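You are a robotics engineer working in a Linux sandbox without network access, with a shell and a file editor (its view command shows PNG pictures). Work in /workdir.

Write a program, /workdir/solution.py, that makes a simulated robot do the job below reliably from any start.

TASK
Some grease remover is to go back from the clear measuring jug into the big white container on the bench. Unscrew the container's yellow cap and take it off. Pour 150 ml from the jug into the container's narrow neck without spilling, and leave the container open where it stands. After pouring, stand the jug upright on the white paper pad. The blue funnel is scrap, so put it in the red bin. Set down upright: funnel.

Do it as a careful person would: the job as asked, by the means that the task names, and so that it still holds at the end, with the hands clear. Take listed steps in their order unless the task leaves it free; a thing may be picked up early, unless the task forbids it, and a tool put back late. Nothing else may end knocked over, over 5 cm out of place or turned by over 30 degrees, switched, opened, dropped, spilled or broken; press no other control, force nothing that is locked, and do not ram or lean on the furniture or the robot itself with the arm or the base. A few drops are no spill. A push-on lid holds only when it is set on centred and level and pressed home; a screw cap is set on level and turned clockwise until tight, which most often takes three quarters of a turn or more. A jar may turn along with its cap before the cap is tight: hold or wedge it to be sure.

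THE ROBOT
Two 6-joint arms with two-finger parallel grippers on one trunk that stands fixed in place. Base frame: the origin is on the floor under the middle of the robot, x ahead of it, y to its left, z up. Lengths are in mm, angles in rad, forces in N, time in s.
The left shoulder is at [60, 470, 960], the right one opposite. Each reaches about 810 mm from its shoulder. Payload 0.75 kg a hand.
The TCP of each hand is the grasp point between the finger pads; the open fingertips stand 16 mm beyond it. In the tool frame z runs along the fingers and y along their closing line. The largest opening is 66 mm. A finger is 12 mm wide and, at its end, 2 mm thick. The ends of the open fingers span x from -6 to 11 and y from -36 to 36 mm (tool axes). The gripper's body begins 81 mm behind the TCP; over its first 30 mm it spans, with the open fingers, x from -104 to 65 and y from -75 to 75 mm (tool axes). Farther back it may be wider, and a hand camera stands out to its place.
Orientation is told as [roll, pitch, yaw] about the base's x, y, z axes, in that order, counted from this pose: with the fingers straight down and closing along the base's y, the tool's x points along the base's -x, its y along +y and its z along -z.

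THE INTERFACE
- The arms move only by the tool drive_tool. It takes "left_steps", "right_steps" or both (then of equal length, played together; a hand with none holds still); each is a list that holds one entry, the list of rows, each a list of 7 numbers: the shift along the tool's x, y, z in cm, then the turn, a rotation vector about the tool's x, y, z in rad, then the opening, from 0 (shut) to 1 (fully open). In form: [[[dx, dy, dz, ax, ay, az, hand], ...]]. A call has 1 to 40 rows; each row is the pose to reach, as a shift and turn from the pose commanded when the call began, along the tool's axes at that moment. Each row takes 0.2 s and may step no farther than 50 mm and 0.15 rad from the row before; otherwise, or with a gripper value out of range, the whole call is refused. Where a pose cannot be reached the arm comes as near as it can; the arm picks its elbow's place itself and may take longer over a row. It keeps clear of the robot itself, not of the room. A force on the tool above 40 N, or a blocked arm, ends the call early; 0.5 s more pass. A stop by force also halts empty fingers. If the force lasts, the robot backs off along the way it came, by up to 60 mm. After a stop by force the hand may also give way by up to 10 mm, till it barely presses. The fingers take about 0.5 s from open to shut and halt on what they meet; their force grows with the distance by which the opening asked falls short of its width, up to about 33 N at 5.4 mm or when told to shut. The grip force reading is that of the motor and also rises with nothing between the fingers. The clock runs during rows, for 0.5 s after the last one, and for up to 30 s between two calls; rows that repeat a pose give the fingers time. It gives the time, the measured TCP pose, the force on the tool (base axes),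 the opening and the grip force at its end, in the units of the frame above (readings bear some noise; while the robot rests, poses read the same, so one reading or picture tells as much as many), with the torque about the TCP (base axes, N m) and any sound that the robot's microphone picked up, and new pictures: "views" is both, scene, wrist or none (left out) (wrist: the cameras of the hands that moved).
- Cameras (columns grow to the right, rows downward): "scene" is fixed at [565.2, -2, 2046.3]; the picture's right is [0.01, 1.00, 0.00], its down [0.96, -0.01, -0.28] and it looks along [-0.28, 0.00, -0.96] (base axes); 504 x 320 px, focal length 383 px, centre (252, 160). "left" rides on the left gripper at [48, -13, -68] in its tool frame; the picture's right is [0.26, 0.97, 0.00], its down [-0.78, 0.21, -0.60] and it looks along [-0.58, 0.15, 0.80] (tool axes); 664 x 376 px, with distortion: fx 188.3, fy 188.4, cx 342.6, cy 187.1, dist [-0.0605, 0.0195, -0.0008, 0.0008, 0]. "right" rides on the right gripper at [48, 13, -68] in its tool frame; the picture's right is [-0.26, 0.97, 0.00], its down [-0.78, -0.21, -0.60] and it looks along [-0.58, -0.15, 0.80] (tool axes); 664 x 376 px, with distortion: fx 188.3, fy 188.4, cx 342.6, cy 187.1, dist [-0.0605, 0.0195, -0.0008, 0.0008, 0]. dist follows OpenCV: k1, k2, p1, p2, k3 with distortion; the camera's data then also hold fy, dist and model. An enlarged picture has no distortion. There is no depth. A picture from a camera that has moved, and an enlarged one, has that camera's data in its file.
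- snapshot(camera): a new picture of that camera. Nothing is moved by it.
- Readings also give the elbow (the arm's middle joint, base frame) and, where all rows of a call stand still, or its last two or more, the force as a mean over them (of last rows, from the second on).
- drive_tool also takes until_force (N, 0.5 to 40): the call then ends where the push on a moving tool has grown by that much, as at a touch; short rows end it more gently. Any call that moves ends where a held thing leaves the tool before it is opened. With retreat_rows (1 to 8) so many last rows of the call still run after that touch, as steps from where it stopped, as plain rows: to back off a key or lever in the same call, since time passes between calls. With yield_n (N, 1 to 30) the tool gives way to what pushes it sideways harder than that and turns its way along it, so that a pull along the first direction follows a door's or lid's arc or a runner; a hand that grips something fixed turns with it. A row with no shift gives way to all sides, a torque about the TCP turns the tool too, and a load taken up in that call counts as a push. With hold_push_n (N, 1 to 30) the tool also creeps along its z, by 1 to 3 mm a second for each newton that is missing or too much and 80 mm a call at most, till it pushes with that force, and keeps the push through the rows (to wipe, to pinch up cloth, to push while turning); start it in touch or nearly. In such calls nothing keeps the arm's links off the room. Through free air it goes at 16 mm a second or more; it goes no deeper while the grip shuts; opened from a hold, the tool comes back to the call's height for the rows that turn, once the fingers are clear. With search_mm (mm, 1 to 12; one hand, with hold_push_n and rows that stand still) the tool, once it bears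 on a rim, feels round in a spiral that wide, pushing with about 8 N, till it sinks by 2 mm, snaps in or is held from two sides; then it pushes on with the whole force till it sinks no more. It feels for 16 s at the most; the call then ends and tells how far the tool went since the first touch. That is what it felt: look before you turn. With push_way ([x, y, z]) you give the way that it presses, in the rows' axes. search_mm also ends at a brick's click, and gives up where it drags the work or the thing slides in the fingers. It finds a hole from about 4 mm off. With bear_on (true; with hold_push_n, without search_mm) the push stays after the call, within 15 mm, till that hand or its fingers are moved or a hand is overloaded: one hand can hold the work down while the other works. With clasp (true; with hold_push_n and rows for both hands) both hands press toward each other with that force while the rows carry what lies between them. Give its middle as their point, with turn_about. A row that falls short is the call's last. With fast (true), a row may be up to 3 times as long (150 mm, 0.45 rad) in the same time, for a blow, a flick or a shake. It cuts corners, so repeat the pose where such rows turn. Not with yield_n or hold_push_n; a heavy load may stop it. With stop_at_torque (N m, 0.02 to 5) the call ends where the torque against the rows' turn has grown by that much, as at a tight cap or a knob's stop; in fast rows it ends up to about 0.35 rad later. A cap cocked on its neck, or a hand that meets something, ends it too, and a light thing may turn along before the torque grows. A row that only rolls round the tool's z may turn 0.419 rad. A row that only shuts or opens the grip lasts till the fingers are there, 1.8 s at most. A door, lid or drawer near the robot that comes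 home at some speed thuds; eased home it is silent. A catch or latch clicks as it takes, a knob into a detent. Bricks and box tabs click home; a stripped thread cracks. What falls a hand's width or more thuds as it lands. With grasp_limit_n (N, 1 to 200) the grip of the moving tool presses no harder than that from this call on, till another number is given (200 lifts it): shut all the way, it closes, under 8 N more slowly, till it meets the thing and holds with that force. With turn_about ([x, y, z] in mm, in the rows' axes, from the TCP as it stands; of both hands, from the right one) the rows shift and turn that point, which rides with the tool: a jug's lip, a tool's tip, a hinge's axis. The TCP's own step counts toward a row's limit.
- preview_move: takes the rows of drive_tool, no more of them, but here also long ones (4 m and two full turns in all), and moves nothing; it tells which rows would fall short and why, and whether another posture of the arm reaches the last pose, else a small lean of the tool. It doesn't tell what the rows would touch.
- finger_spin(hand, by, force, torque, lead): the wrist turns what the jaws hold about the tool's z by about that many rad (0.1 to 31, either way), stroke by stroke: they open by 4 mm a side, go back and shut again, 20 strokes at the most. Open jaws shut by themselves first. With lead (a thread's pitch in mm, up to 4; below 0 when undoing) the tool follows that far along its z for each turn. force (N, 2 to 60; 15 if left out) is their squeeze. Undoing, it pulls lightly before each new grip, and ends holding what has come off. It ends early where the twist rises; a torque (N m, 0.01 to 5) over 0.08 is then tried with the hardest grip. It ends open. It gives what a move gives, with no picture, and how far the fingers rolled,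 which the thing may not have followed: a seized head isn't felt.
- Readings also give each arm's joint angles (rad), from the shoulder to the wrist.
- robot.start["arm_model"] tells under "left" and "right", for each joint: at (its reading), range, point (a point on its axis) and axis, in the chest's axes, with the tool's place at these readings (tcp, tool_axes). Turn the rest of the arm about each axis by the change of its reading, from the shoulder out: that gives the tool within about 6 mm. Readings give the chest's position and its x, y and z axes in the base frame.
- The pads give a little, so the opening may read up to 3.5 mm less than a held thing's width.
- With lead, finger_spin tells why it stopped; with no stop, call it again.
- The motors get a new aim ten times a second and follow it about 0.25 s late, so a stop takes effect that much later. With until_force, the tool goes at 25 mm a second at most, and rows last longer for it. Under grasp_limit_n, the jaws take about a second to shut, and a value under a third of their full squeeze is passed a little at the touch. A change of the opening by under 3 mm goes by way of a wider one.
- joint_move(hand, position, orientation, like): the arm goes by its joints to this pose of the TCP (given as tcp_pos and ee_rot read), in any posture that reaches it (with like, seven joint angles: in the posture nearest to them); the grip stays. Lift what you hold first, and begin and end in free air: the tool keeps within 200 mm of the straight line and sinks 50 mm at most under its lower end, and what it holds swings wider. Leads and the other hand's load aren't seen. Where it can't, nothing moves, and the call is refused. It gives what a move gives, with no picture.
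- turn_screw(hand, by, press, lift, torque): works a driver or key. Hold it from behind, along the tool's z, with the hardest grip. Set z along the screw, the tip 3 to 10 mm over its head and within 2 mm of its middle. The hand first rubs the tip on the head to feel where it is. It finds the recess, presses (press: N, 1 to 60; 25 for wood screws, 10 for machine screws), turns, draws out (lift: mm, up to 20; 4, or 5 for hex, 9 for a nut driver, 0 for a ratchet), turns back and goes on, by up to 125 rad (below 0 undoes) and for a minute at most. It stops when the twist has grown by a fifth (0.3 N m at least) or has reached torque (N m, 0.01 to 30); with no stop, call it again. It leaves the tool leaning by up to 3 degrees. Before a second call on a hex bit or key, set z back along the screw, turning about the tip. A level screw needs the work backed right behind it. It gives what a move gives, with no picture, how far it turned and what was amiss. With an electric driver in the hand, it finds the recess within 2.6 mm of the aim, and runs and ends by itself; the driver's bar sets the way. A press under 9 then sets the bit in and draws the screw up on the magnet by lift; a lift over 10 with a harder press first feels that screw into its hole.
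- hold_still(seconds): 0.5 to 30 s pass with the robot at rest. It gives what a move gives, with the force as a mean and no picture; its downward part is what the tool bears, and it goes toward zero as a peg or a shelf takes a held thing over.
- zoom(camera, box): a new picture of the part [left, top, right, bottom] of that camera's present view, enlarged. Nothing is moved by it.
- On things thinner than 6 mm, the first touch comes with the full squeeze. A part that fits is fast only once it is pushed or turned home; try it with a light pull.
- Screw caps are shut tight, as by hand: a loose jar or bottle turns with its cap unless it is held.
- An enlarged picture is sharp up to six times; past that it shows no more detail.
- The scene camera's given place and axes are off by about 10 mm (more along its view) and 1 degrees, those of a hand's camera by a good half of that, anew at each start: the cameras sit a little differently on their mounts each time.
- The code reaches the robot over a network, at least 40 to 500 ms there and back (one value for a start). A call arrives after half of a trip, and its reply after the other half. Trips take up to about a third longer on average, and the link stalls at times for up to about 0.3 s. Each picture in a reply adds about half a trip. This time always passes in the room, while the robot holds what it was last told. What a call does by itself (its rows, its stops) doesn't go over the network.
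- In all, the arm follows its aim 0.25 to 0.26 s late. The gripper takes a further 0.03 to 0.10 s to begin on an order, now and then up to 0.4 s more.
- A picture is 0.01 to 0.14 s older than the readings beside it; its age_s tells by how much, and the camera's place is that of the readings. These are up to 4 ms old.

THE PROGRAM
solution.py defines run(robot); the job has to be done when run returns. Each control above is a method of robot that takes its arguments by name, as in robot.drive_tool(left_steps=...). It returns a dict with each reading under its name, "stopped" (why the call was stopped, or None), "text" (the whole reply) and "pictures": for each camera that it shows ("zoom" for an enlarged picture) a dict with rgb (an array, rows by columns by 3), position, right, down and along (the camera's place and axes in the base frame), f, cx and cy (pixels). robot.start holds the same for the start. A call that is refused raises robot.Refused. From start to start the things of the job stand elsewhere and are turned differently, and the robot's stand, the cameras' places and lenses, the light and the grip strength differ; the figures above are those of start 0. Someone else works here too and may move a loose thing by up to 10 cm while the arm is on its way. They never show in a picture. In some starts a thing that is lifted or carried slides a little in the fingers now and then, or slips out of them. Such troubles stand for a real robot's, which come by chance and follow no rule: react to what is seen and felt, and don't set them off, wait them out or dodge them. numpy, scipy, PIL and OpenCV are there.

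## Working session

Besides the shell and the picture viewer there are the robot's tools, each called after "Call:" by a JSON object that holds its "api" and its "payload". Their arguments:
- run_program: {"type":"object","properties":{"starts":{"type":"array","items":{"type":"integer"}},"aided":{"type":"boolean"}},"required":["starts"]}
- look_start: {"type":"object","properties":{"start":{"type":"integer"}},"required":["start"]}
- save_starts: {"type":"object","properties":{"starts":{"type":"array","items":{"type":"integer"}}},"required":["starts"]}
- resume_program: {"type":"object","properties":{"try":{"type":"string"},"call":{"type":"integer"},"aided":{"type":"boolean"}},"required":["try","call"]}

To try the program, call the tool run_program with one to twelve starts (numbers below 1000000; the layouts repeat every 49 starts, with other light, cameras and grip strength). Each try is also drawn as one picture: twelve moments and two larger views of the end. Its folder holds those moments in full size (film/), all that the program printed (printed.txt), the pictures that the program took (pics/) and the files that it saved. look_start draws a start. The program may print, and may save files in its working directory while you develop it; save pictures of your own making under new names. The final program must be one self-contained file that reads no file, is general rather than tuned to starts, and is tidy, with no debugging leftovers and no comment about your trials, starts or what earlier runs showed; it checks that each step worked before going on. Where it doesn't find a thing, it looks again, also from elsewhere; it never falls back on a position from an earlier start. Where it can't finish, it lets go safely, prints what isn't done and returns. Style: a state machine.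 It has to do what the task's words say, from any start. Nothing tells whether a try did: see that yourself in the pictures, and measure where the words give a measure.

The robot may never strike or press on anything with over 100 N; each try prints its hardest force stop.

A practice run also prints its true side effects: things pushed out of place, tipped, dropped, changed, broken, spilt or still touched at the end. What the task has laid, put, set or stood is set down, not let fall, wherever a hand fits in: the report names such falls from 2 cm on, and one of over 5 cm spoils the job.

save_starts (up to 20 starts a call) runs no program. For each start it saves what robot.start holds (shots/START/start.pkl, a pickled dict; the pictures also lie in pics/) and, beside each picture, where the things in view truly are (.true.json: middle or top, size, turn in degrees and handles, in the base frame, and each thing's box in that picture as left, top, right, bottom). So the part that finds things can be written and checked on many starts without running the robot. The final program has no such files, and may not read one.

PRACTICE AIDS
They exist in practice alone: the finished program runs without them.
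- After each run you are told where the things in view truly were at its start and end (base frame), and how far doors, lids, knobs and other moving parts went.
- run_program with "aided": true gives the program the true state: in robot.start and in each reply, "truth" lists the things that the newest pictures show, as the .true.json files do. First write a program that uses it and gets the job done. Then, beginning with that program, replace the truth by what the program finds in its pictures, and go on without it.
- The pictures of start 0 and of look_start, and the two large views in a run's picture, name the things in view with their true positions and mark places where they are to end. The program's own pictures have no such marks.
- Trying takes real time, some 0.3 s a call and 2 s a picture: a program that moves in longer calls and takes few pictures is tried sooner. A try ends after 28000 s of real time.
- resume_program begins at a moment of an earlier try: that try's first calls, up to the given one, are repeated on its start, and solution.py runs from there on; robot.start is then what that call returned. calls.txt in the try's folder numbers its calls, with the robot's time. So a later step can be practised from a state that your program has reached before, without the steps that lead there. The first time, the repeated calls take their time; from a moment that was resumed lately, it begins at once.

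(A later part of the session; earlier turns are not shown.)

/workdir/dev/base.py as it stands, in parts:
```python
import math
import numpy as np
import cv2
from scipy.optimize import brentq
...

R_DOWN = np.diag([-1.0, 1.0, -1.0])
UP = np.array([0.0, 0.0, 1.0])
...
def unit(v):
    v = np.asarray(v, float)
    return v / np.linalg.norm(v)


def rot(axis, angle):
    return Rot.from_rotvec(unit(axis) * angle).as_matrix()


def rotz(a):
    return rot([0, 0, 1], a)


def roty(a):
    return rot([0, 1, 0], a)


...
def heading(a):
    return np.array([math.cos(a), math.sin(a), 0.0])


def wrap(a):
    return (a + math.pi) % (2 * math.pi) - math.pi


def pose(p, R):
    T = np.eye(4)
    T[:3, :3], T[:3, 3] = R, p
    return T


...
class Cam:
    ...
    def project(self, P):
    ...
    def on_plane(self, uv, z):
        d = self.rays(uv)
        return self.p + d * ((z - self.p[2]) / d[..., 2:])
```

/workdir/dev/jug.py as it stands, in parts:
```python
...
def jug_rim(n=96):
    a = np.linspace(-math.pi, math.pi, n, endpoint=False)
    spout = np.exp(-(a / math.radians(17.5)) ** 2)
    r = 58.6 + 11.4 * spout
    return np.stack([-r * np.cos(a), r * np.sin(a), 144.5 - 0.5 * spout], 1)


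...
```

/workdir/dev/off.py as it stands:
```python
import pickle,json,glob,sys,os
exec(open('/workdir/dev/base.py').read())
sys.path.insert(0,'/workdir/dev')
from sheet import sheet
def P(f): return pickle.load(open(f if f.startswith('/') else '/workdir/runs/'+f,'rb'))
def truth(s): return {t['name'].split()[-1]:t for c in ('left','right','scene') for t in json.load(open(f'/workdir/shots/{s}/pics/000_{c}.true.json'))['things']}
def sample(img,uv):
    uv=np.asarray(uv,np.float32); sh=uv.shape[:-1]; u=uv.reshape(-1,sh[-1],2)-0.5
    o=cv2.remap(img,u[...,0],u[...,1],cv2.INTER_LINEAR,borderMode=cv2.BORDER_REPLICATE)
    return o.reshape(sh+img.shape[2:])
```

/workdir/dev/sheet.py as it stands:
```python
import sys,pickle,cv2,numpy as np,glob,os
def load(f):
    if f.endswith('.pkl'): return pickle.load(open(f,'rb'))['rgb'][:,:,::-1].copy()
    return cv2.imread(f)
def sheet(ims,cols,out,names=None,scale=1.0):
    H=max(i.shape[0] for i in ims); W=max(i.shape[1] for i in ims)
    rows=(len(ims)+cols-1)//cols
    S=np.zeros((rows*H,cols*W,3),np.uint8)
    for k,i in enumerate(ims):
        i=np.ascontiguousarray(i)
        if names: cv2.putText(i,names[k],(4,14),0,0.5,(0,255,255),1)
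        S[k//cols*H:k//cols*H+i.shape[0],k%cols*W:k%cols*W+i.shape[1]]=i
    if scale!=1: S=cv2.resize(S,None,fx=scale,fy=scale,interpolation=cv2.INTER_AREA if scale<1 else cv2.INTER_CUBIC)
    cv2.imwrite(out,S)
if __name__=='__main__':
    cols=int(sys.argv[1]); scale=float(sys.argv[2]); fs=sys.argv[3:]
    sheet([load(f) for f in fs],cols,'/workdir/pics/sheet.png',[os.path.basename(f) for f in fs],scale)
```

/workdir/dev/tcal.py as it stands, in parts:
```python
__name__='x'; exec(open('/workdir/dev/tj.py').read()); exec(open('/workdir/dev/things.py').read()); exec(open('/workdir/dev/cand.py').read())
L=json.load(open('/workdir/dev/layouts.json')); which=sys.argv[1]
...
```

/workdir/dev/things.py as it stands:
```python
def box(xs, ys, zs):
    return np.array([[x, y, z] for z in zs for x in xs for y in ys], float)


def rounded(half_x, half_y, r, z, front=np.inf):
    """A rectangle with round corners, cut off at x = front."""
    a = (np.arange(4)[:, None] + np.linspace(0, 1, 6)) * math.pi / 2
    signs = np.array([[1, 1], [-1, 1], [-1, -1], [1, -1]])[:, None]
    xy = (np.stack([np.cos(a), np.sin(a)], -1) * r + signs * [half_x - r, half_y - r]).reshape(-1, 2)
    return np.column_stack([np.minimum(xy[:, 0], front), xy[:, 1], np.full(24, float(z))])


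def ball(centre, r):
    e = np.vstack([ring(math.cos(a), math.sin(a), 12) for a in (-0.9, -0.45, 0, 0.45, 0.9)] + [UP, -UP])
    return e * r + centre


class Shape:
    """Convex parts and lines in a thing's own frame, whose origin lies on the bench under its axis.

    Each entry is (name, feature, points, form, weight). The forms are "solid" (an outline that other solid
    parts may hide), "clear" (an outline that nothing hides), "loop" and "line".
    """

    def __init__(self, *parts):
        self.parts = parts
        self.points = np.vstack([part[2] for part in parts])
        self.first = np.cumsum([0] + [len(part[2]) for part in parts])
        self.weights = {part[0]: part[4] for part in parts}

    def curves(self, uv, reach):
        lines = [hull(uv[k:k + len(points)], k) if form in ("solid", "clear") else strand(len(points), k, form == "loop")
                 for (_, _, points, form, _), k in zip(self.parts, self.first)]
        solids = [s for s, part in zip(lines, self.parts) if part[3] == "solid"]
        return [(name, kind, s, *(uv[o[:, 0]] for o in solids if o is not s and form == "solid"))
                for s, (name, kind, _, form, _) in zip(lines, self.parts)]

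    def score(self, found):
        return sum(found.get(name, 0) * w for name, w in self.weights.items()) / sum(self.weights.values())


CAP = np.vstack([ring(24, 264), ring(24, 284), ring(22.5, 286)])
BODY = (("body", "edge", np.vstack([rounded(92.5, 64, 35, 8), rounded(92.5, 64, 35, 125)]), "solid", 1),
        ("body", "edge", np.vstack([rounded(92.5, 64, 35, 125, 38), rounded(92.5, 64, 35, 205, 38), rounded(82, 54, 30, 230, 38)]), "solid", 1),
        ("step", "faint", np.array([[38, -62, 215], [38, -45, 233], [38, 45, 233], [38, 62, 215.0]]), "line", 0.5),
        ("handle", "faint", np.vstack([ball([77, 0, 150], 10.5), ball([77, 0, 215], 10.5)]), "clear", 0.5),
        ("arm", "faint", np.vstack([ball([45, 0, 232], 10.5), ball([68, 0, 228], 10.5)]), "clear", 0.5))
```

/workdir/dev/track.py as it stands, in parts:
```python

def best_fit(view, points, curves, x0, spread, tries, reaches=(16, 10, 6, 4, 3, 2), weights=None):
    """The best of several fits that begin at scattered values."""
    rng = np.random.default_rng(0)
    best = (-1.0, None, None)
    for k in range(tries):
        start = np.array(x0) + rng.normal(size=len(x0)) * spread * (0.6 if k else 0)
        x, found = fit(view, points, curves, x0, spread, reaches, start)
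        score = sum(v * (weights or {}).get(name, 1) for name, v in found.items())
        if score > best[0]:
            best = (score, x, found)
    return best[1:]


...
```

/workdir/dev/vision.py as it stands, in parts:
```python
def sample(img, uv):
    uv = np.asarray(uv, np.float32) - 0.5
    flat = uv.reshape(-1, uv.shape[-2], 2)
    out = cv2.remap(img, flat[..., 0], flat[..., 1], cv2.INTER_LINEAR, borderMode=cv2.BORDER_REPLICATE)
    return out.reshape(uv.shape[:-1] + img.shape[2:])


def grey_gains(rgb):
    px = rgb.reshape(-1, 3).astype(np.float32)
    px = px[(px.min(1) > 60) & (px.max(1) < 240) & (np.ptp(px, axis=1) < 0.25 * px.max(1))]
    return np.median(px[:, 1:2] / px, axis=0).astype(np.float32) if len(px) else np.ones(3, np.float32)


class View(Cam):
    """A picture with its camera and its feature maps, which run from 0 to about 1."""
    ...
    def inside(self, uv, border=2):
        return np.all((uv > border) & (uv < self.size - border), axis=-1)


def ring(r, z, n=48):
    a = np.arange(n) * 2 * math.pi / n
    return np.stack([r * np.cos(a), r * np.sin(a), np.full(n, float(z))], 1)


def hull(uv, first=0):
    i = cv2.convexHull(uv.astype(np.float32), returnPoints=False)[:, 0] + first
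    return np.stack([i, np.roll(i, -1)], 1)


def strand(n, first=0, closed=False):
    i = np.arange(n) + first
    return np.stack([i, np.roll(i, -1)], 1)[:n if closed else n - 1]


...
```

View /workdir/pics/sheet.png

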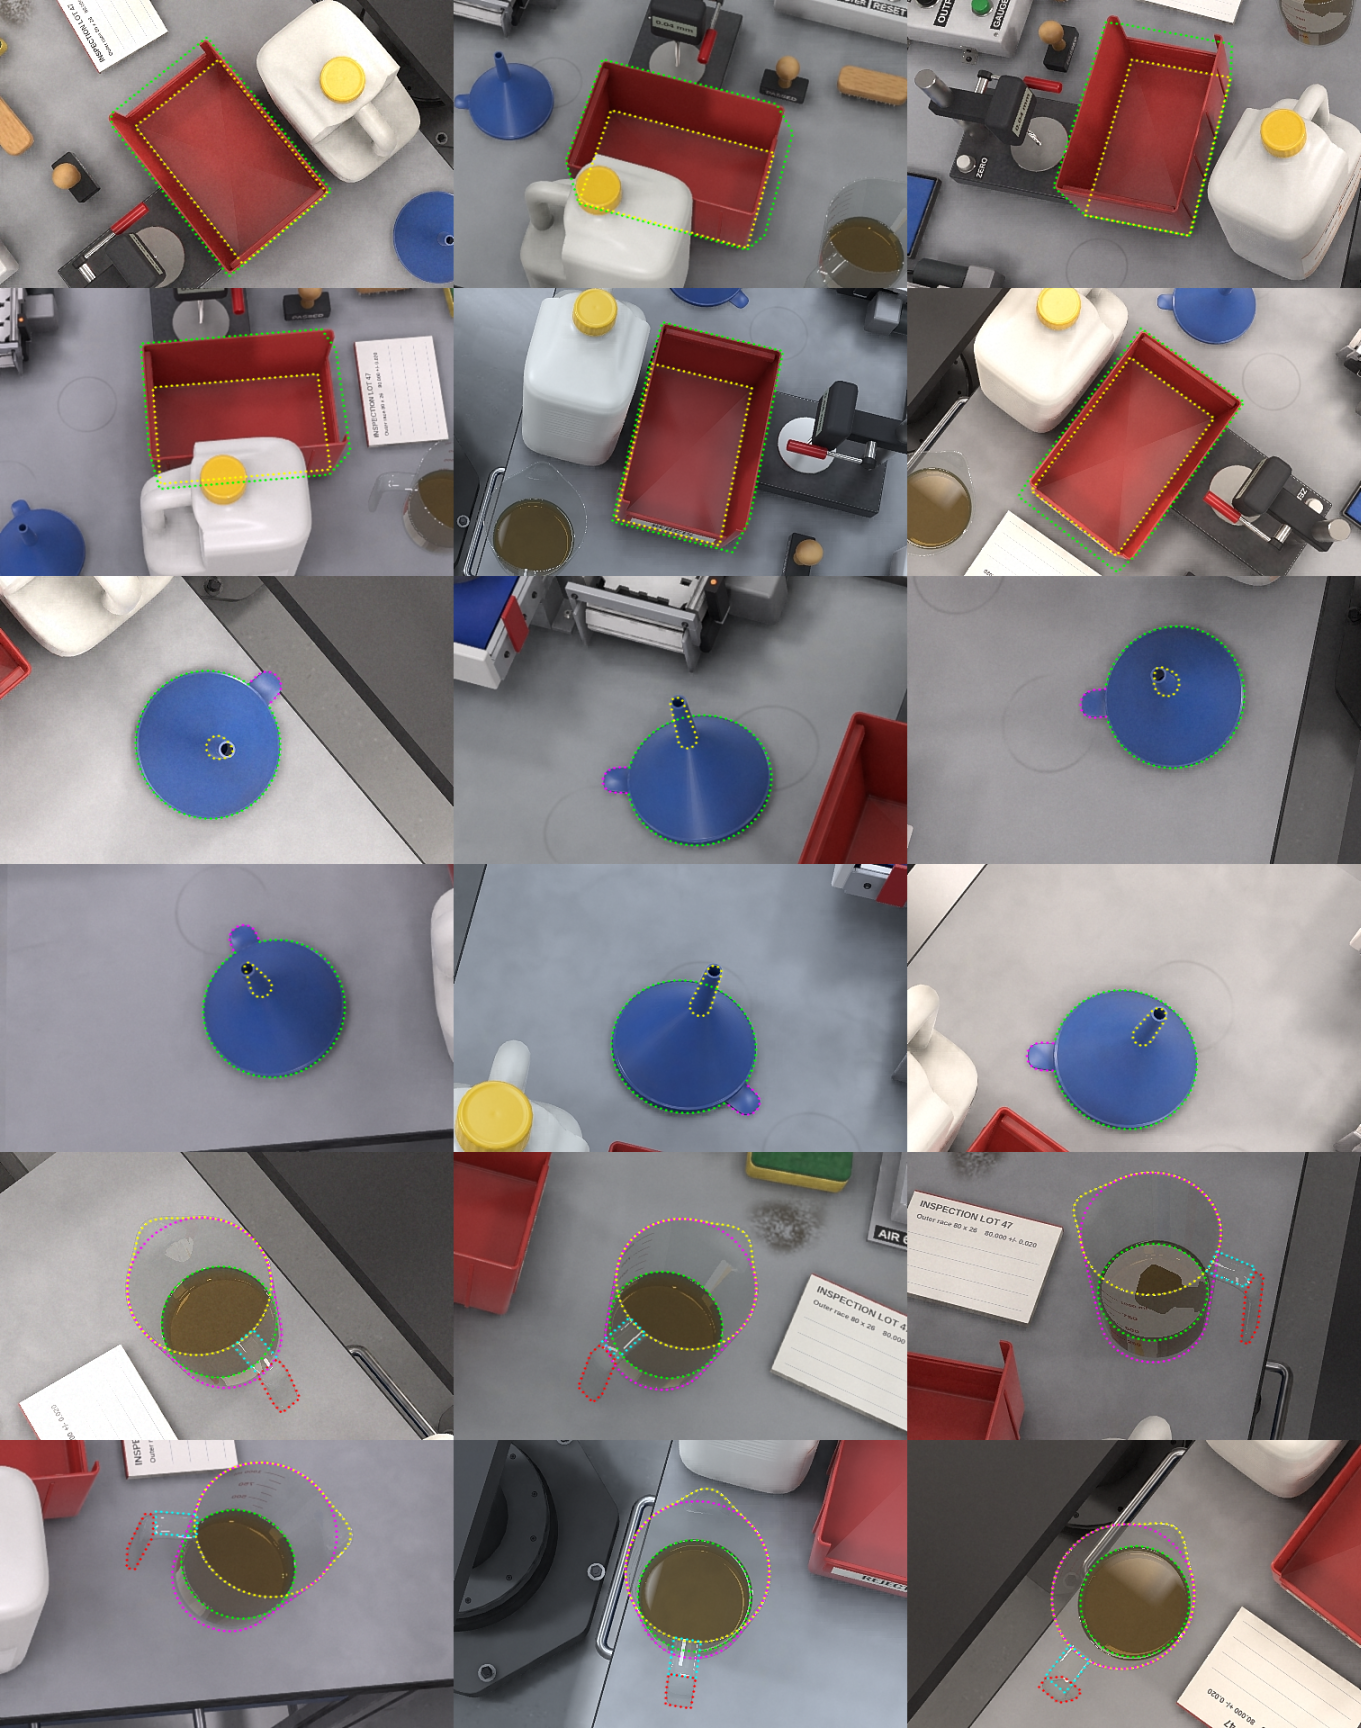

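```bash
cd /workdir; python3 - <<'E'
s=open('dev/things.py').read()
s=s[:s.index('class Shape')]+'''class Shape:
    """Convex parts and lines in a thing's own frame, whose origin lies on the bench under its axis.

    Each part is (name, feature, points, form, weight). The forms are "solid" (an outline that other solid
    parts may hide), "clear" (an outline that nothing hides), "loop" and "line".
    """

    def __init__(self, *parts):
        self.parts = parts
        self.points = np.vstack([part[2] for part in parts])
        self.first = np.cumsum([0] + [len(part[2]) for part in parts])
        self.weights = {part[0]: part[4] for part in parts}
        self.afloat = np.concatenate([np.full(len(part[2]), part[0] == "level") for part in parts])[:, None] * UP

    def curves(self, uv, reach):
        lines = [hull(uv[k:k + len(points)], k) if form in ("solid", "clear") else strand(len(points), k, form == "loop")
                 for (_, _, points, form, _), k in zip(self.parts, self.first)]
        solids = [s for s, part in zip(lines, self.parts) if part[3] == "solid"]
        return [(name, kind, s, *(uv[o[:, 0]] for o in solids if o is not s and form == "solid"))
                for s, (name, kind, _, form, _) in zip(lines, self.parts)]


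CAP = np.vstack([ring(23.6, -11), ring(23.6, 9), ring(22.2, 11)])
CANISTER = (
    ("body", "edge", np.vstack([rounded(92, 64, 34, 20), rounded(92, 64, 34, 127)]), "solid", 1),
    ("body", "edge", np.vstack([rounded(92, 64, 34, 127, 25.5), rounded(92, 64, 34, 216, 25.5), rounded(76, 48, 29, 242, 25.5)]), "solid", 1),
    ("step", "faint", np.array([[25.5, -62, 221], [26.5, -40, 242], [33.5, -20, 245], [33.5, 20, 245], [26.5, 40, 242], [25.5, 62, 221]]), "line", 0.5),
    ("bar", "faint", np.vstack([ball([77, 0, 150], 10.5), ball([77, 0, 220], 10.5)]), "clear", 0.3),
    ("bow", "faint", np.vstack([ball([45, 0, 233], 10.5), ball([71, 0, 231], 10.5)]), "clear", 0.5))
SHAPES = {
    "container": Shape(("cap", "yellow", CAP + UP * CAP_HEIGHT, "clear", 1), *CANISTER),
    "open container": Shape(("mouth", "dark", ring(20.8, MOUTH_HEIGHT), "clear", 1), *CANISTER),
    "cap": Shape(("cap", "yellow", CAP + UP * 11, "clear", 1)),
    "jug": Shape(("level", "edge", ring(50.6, 44), "loop", 1), ("rim", "glint", jug_rim(), "loop", 1.5),
                 ("wall", "faint", np.vstack([ring(50, 1), ring(58.6, 144)]), "clear", 0.5),
                 ("bow", "faint", box((58, 90), (-10.3, 10.3), (140,)), "clear", 0.7),
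                 ("bar", "faint", box((89.5, 98.5), (-10.3, 10.3), (37, 133)), "clear", 0.7)),
    "pad": Shape(("sheet", "white", box((-74, 74), (-52.5, 52.5), (9,)), "clear", 1)),
    "funnel": Shape(("cone", "blue", np.vstack([ring(57.5, 0), ring(57.5, 4.2), ring(8.3, 67, 12)]), "solid", 1),
                    ("tab", "blue", np.vstack([ring(11.4, 1, 16) + [66.5, 0, 0], box((50,), (-11.4, 11.4), (1,))]), "solid", 0.5),
                    ("spout", "edge", np.vstack([ring(8.3, 67, 12), ring(4.5, 123, 12)]), "clear", 0.3)),
    "bin": Shape(("walls", "red", np.vstack([box((-70, 70), (-112, 112), (0,)), box((-73, 73), (-112, 116), (135,))]), "clear", 1),
                 ("floor", "faint", box((-68, 68), (-110.5, 110.5), (4,))[[0, 1, 3, 2]], "loop", 0.6)),
}


class Look(NamedTuple):
    """How a thing shows from above: a patch of one colour at some height, and where on the bench to seek it."""
    colour: str
    height: float
    inner: float
    outer: float
    area: tuple
    yaws: np.ndarray
    good: float


ALL_ROUND = np.radians(np.arange(0, 360, 12))
LOOKS = {
    "container": Look("yellow", 282, 20, 28, (160, 560, -220, 280), ALL_ROUND, 0.55),
    "open container": Look("dark", MOUTH_HEIGHT, 15, 26, (160, 560, -220, 280), ALL_ROUND, 0.55),
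    "cap": Look("yellow", 20, 20, 28, (160, 700, -560, 560), np.zeros(1), 0.5),
    "jug": Look("brown", 30, 48, 62, (170, 760, -620, 60), ALL_ROUND, 0.55),
    "pad": Look("white", 9, 45, 88, (250, 760, -620, 0), ALL_ROUND[:15], 0.6),
    "funnel": Look("blue", 15, 50, 70, (170, 690, -200, 540), ALL_ROUND, 0.55),
    "bin": Look("red", 60, 80, 140, (300, 740, -200, 240), np.radians([-12, 0, 12]), 0.4),
}


def disc(radius, size):
    return (np.hypot(*np.mgrid[-size:size + 1, -size:size + 1]) <= radius).astype(np.float32)


def spots(view, name, count=3):
    """The likeliest places of a thing: patches of its colour and size that stand out from what is round them."""
    look = LOOKS[name]
    x, y = np.meshgrid(np.arange(40.0, 880, 4), np.arange(-760.0, 700, 4), indexing="ij")
    grid = np.stack([x, y, np.full(x.shape, BENCH + look.height)], -1)
    uv = view.project(grid)
    flat = sample(view.map(look.colour), uv)
    size = int(look.outer / 4) + 3
    middle, rest = disc(look.inner / 4, size), disc(size, size) - disc(look.outer / 4, size)
    if look.colour in ("white", "dark"):
        sector = np.floor(np.arctan2(*np.mgrid[-size:size + 1, -size:size + 1]) * 4 / math.pi) % 8
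        around = np.sort([cv2.filter2D(flat, -1, rest * (sector == k) / rest[sector == k].sum()) for k in range(8)], axis=0)[-2]
    else:
        around = cv2.filter2D(flat, -1, rest / rest.sum())
    score = cv2.filter2D(flat, -1, middle / middle.sum()) - around
    if name == "container":
        score += cv2.filter2D(sample(view.map("white"), uv), -1, rest / rest.sum())
    x0, x1, y0, y1 = look.area
    allowed = (x > x0) & (x < x1) & (y > y0) & (y < y1) & view.inside(uv) & ((grid - view.p) @ view.R[:, 2] > 50)
    score[~allowed] = -np.inf
    found = []
    while len(found) < count and np.isfinite(score.max()):
        found.append(grid.reshape(-1, 3)[score.argmax()])
        score[np.linalg.norm(grid - found[-1], axis=-1) < 70] = -np.inf
    return found


def locate(view, name, guess, yaws=None):
    """Fits an upright thing near the guess. Gives its pose and how well its outlines were found, 0 to 1."""
    shape, look = SHAPES[name], LOOKS[name]
    yaws = look.yaws if yaws is None else yaws
    anchor = UP * look.height
    base = np.array([guess[0], guess[1], BENCH])
    ray = unit(base + anchor - view.p)

    def points(x):
        return (shape.points + shape.afloat * x[4]) @ rotz(x[3]).T + base + [x[0], x[1], 0] + ray * x[2]

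    def attempt(xy, yaw, reaches):
        x, found = fit(view, points, shape.curves, [*xy, 0, yaw, 0], [15, 15, 15, 0.15, 5 * shape.afloat.any()], reaches)
        return weighed(found, shape.weights), x

    scatter = np.random.default_rng(0).normal(size=(30, 2)) * look.inner / 3
    first = max((attempt(xy, yaws[k % len(yaws)], (16, 10, 5, 3)) for k, xy in enumerate(scatter)), key=lambda a: a[0])[1]
    score, x = max((attempt(first[:2], yaw, (10, 6, 4, 3, 2)) for yaw in (*yaws, first[3])), key=lambda a: a[0])
    at = view.on_plane(view.project(base + anchor + [x[0], x[1], 0] + ray * x[2]), BENCH + look.height)
    return pose(at - anchor, rotz(x[3])), score
'''
open('dev/things.py','w').write(s)
s=open('dev/base.py').read()
s=s.replace('import math\n','import math\nfrom typing import NamedTuple\n').replace('R_DOWN = np','BENCH, CAP_HEIGHT, MOUTH_HEIGHT = 800.0, 275.0, 266.0\nR_DOWN = np',1)
s=s.replace('''    return rot([0, 0, 1], a)''','''    c, s = math.cos(a), math.sin(a)
    return np.array([[c, -s, 0], [s, c, 0], [0, 0, 1.0]])''').replace('''    return rot([0, 1, 0], a)''','''    c, s = math.cos(a), math.sin(a)
    return np.array([[c, 0, s], [0, 1.0, 0], [-s, 0, c]])''')
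open('dev/base.py','w').write(s)
s=open('dev/track.py').read()
s=s.replace('''def best_fit(''','''def weighed(found, weights):
    return sum(found.get(name, 0) * w for name, w in weights.items()) / sum(weights.values())


def best_fit(''',1)
open('dev/track.py','w').write(s)
E
cat > dev/tc.py <<'E'
__name__='x'; exec(open('/workdir/dev/tj.py').read()); exec(open('/workdir/dev/things.py').read())
L=json.load(open('/workdir/dev/layouts.json'))
if sys.argv[1]=='spots':
  for s in range(39):
    d=pickle.load(open(f'/workdir/shots/{s}/start.pkl','rb'))['pictures']['scene']; v=View(d,grey_gains(d['rgb'])); out=[]
    for n in L['0']:
        e=[np.linalg.norm(p[:2]-L[str(s)][n][:2]) for p in spots(v,n,4)]; k=int(np.argmin(e))
        if k or e[k]>62: out.append((n,k,round(e[k])))
    if out: print(s,out)
else:
  for s in (0,1,2,3,4,5,6,8,10,14,19,27,28):
    G=grey_gains(pickle.load(open(f'/workdir/shots/{s}/start.pkl','rb'))['pictures']['scene']['rgb']); out=[]; t0=time.time()
    for n in L['0']:
        f=f'/workdir/runs/00{6 if s else 4}_start{s}/s_{n[:3]}.pkl'
        if not os.path.exists(f): continue
        v=View(P(f),G); T,q=locate(v,n,spots(v,n,1)[0]); cx,cy,yaw=L[str(s)][n]; yaw=math.radians(yaw)
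        e=T[:2,3]+heading(yaw)[:2]*{'funnel':10,'jug':14}.get(n,0)-[cx,cy]; a=wrap(math.atan2(T[1,0],T[0,0])-yaw)
        if n=='pad': a=wrap(2*a)/2
        out.append('%s %3.0f %3.0f %4.1f q%.2f'%(n[:3],*e,math.degrees(a),q))
    print('%2d'%s,' | '.join(out),round(time.time()-t0,1))
E
python3 dev/tc.py spots > /tmp/a & python3 dev/tc.py fit; wait; cat /tmp/a
```

```text
 0 con -20   4 -0.1 q0.71 | jug -18   6  1.4 q0.81 | fun -27  11  1.0 q0.95 | bin -20   6  0.8 q0.84 3.6
 1 con  10   8  0.7 q0.73 | jug  17   5  0.9 q0.82 | pad  18   8  1.4 q1.00 | fun   9  10  1.5 q0.95 | bin  12  13  1.0 q0.73 3.7
 2 con  18 -27  0.2 q0.53 | jug  20 -29 -109.9 q0.63 | pad  25 -33  0.6 q1.00 | fun  18 -26  1.2 q0.91 | bin  24 -21  0.6 q0.62 3.6
 3 con  20 -21  1.6 q0.73 | jug  26 -20  0.6 q0.71 | pad  28 -21  0.1 q1.00 | fun  24 -24  0.2 q0.92 | bin  21 -21  0.8 q0.47 3.6
 4 con  10 -15 -0.1 q0.64 | jug   7 -12 -0.2 q0.72 | pad   6 -16 -0.8 q1.00 | fun   9 -23 -0.3 q0.94 | bin   6 -21 -0.3 q0.78 3.6
 5 con  18  -2 -0.8 q0.70 | jug  14  -0 -1.3 q0.76 | pad  11  -4 -0.8 q1.00 | fun  24  -4 -2.1 q0.93 | bin  17  -7 -1.1 q0.80 3.8
 6 con  -1   6  0.1 q0.79 | jug  -1   7  0.4 q0.82 | pad  -0  10 -0.2 q1.00 | fun  -2   9 -0.5 q0.89 | bin  -3   5  0.2 q0.75 3.6
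 8 con  -0 -15  0.5 q0.72 | jug  -0 -17 -0.6 q0.78 | pad   1 -19 -0.1 q1.00 | fun  -1 -15 -0.1 q0.97 | bin   1 -11 -0.0 q0.61 3.7
10 con  -5 -13 -0.1 q0.78 | jug -10 -16 -0.4 q0.68 | pad  -7 -19 -0.7 q1.00 | fun  -1 -16 -0.4 q0.94 | bin  -4 -19 -0.9 q0.55 3.8
14 con -15  -2  1.0 q0.69 | jug -17   4  0.5 q0.74 | pad -20   7  0.7 q1.00 | fun -20  -2  0.4 q0.89 | bin -20  -2  0.2 q0.55 3.8
19 con  -7  -4 -1.1 q0.75 | jug -14  -7 -1.3 q0.77 | pad -11  -9 -0.5 q0.99 | fun  -4  -1 -1.9 q0.94 | bin  -9  -7 -1.1 q0.57 3.6
27 con -19  14  1.9 q0.72 | jug -16  18  0.1 q0.82 | pad -18  23  1.0 q0.77 | fun -25  18  0.2 q0.90 | bin -24  15  0.2 q0.54 3.6
28 con -10 -21  0.0 q0.63 | jug -12 -22 -0.7 q0.66 | pad -15 -25  0.1 q1.00 | fun -11 -28  0.3 q0.93 | bin -15 -26  0.2 q0.62 3.6
0 [('pad', 1, 22)]
1 [('pad', 2, 18)]
2 [('pad', 1, 39)]
3 [('pad', 1, 47), ('bin', 0, 63)]
10 [('jug', 1, 32)]
11 [('pad', 1, 33)]
13 [('pad', 1, 18)]
16 [('pad', 3, 17)]
17 [('pad', 1, 58), ('bin', 3, 26)]
18 [('pad', 1, 31)]
20 [('pad', 1, 12)]
22 [('pad', 1, 11)]
23 [('pad', 1, 24)]
24 [('pad', 3, 36)]
27 [('pad', 2, 30)]
28 [('jug', 2, 23)]
30 [('jug', 2, 27)]
32 [('pad', 1, 6)]
33 [('pad', 1, 36)]
34 [('pad', 1, 22)]
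35 [('pad', 3, 26)]
36 [('pad', 1, 29)]
```

```bash
cd /workdir; cat dev/fr.py dev/fr2.py; cat dev/e7.py dev/e8.py | cut -c1-260; python3 - <<'E'
exec(open('/workdir/dev/off.py').read())
for s in range(0,39,3):
    t=truth(s); b=np.array(t['bin'].get('top'))
    print(s,b[:2],{k:(np.array(v.get('centre',v.get('top')))-[b[0],0,0]).round().astype(int).tolist() for k,v in t.items() if k not in('bin','container','jug','pad','funnel','lid')})
E
```

```text
exec(open('/workdir/dev/off.py').read())
np.set_printoptions(suppress=True,linewidth=200)
def jac(side,q):
    T=fk(side,q); J=np.zeros((6,6))
    for i in range(6):
        d=np.zeros(6); d[i]=1e-5; U=fk(side,q+d)
        J[:3,i]=(U[:3,3]-T[:3,3])/1e-5/1000; J[3:,i]=rotvec(U[:3,:3]@T[:3,:3].T)/1e-5
    return J
if __name__=='__main__':
  seen=set(); rows=[]
  for f in sorted(glob.glob('/workdir/runs/*/*.pkl')):
    d=P(f); r=d.get('reading')
    if not r or 'cmd' not in d: continue
    for s in ('left','right'):
        q=read_q(r,s); key=(s,)+tuple(q.round(2))
        if key in seen or abs(q[0])<0.01: continue
        seen.add(key)
        tau=jac(s,q).T@np.r_[r[s+'_ft_force'],r[s+'_wrist_torque']]
        e,w,T=chain(s,q); so=ik(s,d['cmd'][s],0)
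        lag=np.degrees(min(so,key=lambda a:abs(a-q).sum())-q) if so else q*0
        S=SHOULDER[s]; u=heading(q[0]*mirror(s)[0])
        rows.append((f[14:24],s[0],round((e-S)@u),round((w-S)@u),round((T[:3,3]-S)@u),round(q[2]-CRANK,2),round(np.linalg.norm(r[s+'_ft_force'])),tau.round(1),lag.round(1)))
  for r in sorted(rows,key=lambda r:r[3]): print(*r)
__name__='x'; exec(open('fr.py').read())
seen=set(); rows=[]
for f in sorted(glob.glob('/workdir/runs/*/*.pkl')):
    d=P(f); r=d.get('reading')
    if not r or 'cmd' not in d: continue
    for s in ('left','right'):
        q=read_q(r,s); key=(s,)+tuple(q.round(1))+(round(r[s+'_ft_force'][0]/5),)
        if key in seen or abs(q[0])<0.01: continue
        seen.add(key)
        e,w,T=chain(s,q); S=SHOULDER[s]; u=heading(q[0]*mirror(s)[0]); n=np.cross(UP,u); F=np.array(r[s+'_ft_force'])
        load=s=='right' and f[14:17] in('012','013','014') and T[2,3]>920
        if load: F=F+[0,0,4.5]
        tau=np.array([np.cross(w-S,F)[2],np.cross(w-S,F)@n,np.cross(w-e,F)@n])/1000
        if np.linalg.norm(F)>11: rows.append((round((w-S)@u),round(q[2]-CRANK,2),round(np.linalg.norm(F)),tau.round(1),'L' if load else ''))
for r in sorted(rows,key=lambda r:r[0]): print(*r,end=' | ')

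def run(robot):
    x = X(robot); s = "right"; h = "left"
    x.hand[h] = 0.0
    x.snap("scene"); x.snap("right"); x.snap("left")
    R = x.cmd[s][:3, :3]; g = np.array([302.5, 48.8, 1081.0])
    x.go(s, pose(g, R)); settle(x, s, pose(g, R)); x.grip(s, 0.0)
    x.go(s, pose(x.cmd[s][:3, 3] + [0, 0, 45], R), step=8); x.show(s); tr(x, "lifted")
    x.grip(h, 1.0); C = x.cmd[h]; x.go(h, pose(C[:3, 3] - 100 * C[:3, 2] + [0, 0, 40], C[:3, :3]))
    R = tool_rot(0.0, math.radians(42))
    x.jgo(s, pose([360, -400, 1100], R)); x.go(s, pose([360, -420, 830], R)); x.show(s)
    x.go(s, pose([360, -420, 812], R), step=3); x.show(s); tr(x, "down")
    x.grip(s, 1.0); x.go(s, pose([340, -420, 960], R)); tr(x, "let go")
    x.zoom("scene", [307, 48, 1083], 50, "s_neck")
    base = np.array([309, -226, 800.0])
    x.go(s, pose([250, -330, 960], tool_rot(0.0, math.radians(52)))); x.show(s)
    r = see_liquid(x, s, base, "liq0")
    R = tool_rot(0.0, math.radians(30)); bar = np.array([r[0], r[1] - 95, r[2] + 88])
    T = pose(bar - 45 * R[:, 2], R)
    x.go(s, T, hand=0.6); settle(x, s, T); x.show(s)
    x.snap(s, "pre"); x.zoom("scene", bar, 90, "s_pre")
    r = see_liquid(x, s, r[:3], "liq1")

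def run(robot):
    x = X(robot); s = "right"; h = "left"
    x.hand[s] = 0.55
    x.snap("scene"); x.snap("right"); x.snap("left")
    R = tool_rot(0.0, math.radians(30)); T = pose([322, -314, 884], R)
    x.go(s, T, step=10); settle(x, s, T); x.show(s); x.snap(s, "in")
    x.grip(s, 0.0); x.show(s); trj(x, "gripped"); x.snap(s, "gripped")
    x.go(s, pose(x.cmd[s][:3, 3] + [0, 0, 60], x.cmd[s][:3, :3]), step=8); x.show(s); trj(x, "lifted"); x.snap(s, "lifted")
    c, yaw = x.obj("jug"); J = pose(c - rotz(yaw) @ [14, 0, 72.5], rotz(yaw)); G = np.linalg.inv(J) @ x.meas(s)
    print("G", G.round(3).tolist())
    neck = np.array([307, 48, 1083.0]); psi = math.radians(155)
    eye = neck + 260 * heading(math.radians(70)) - 50 * heading(psi) + [0, 0, 50]
    x.jgo(h, look_pose(h, eye, neck - 70 * heading(psi) + [0, 0, 20], off=0.1)); x.show(h)
    x.go(s, pose(x.cmd[s][:3, 3] + [20, 0, 230], x.cmd[s][:3, :3]), step=20)
    x.go(s, jug_pose(neck + [40, -100, 160], psi, 0) @ G, step=20, turn=0.08); x.show(s); trj(x, "up")
    x.zoom(h, neck - 70 * heading(psi) + [0, 0, 60], 130, "l_up")
    for th, up in ((25, 90), (45, 50), (52, 35)):
        T = jug_pose(neck - 10 * heading(psi) + [0, 0, up], psi, math.radians(th)) @ G
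        x.go(s, T, step=10, turn=0.04); settle(x, s, T); x.show(s); trj(x, th); print("   want", (T @ np.linalg.inv(G) @ [14, 0, 72.5, 1]).round(1))
        x.zoom(h, neck - 60 * heading(psi) + [0, 0, 20], 100, "l_%d" % th)
    x.snap(h, "l_full"); x.snap(s, "r_full"); x.zoom("scene", neck - 60 * heading(psi), 120, "s_52")
0 [555.  90.] {}
3 [535. -40.] {'ring': [122, 440, 893]}
6 [467. -40.] {'ring': [140, 440, 893], 'valve': [125, -500, 860]}
9 [440.  10.] {'ring': [167, 490, 893], 'valve': [152, -450, 860]}
12 [515. -40.] {'ring': [142, 440, 893]}
15 [562.  10.] {}
18 [505.  39.] {'ring': [102, 490, 893], 'valve': [87, -450, 860]}
21 [505.  42.] {'ring': [102, 490, 893], 'valve': [87, -450, 860]}
24 [471.  10.] {'ring': [136, 490, 893], 'valve': [121, -450, 860]}
27 [439. -40.] {'ring': [168, 440, 893], 'valve': [153, -500, 860]}
30 [555.  42.] {'ring': [102, 490, 893]}
33 [447.  10.] {'ring': [160, 490, 893], 'valve': [145, -450, 860]}
36 [459.  10.] {'ring': [148, 490, 893], 'valve': [133, -450, 860]}
```

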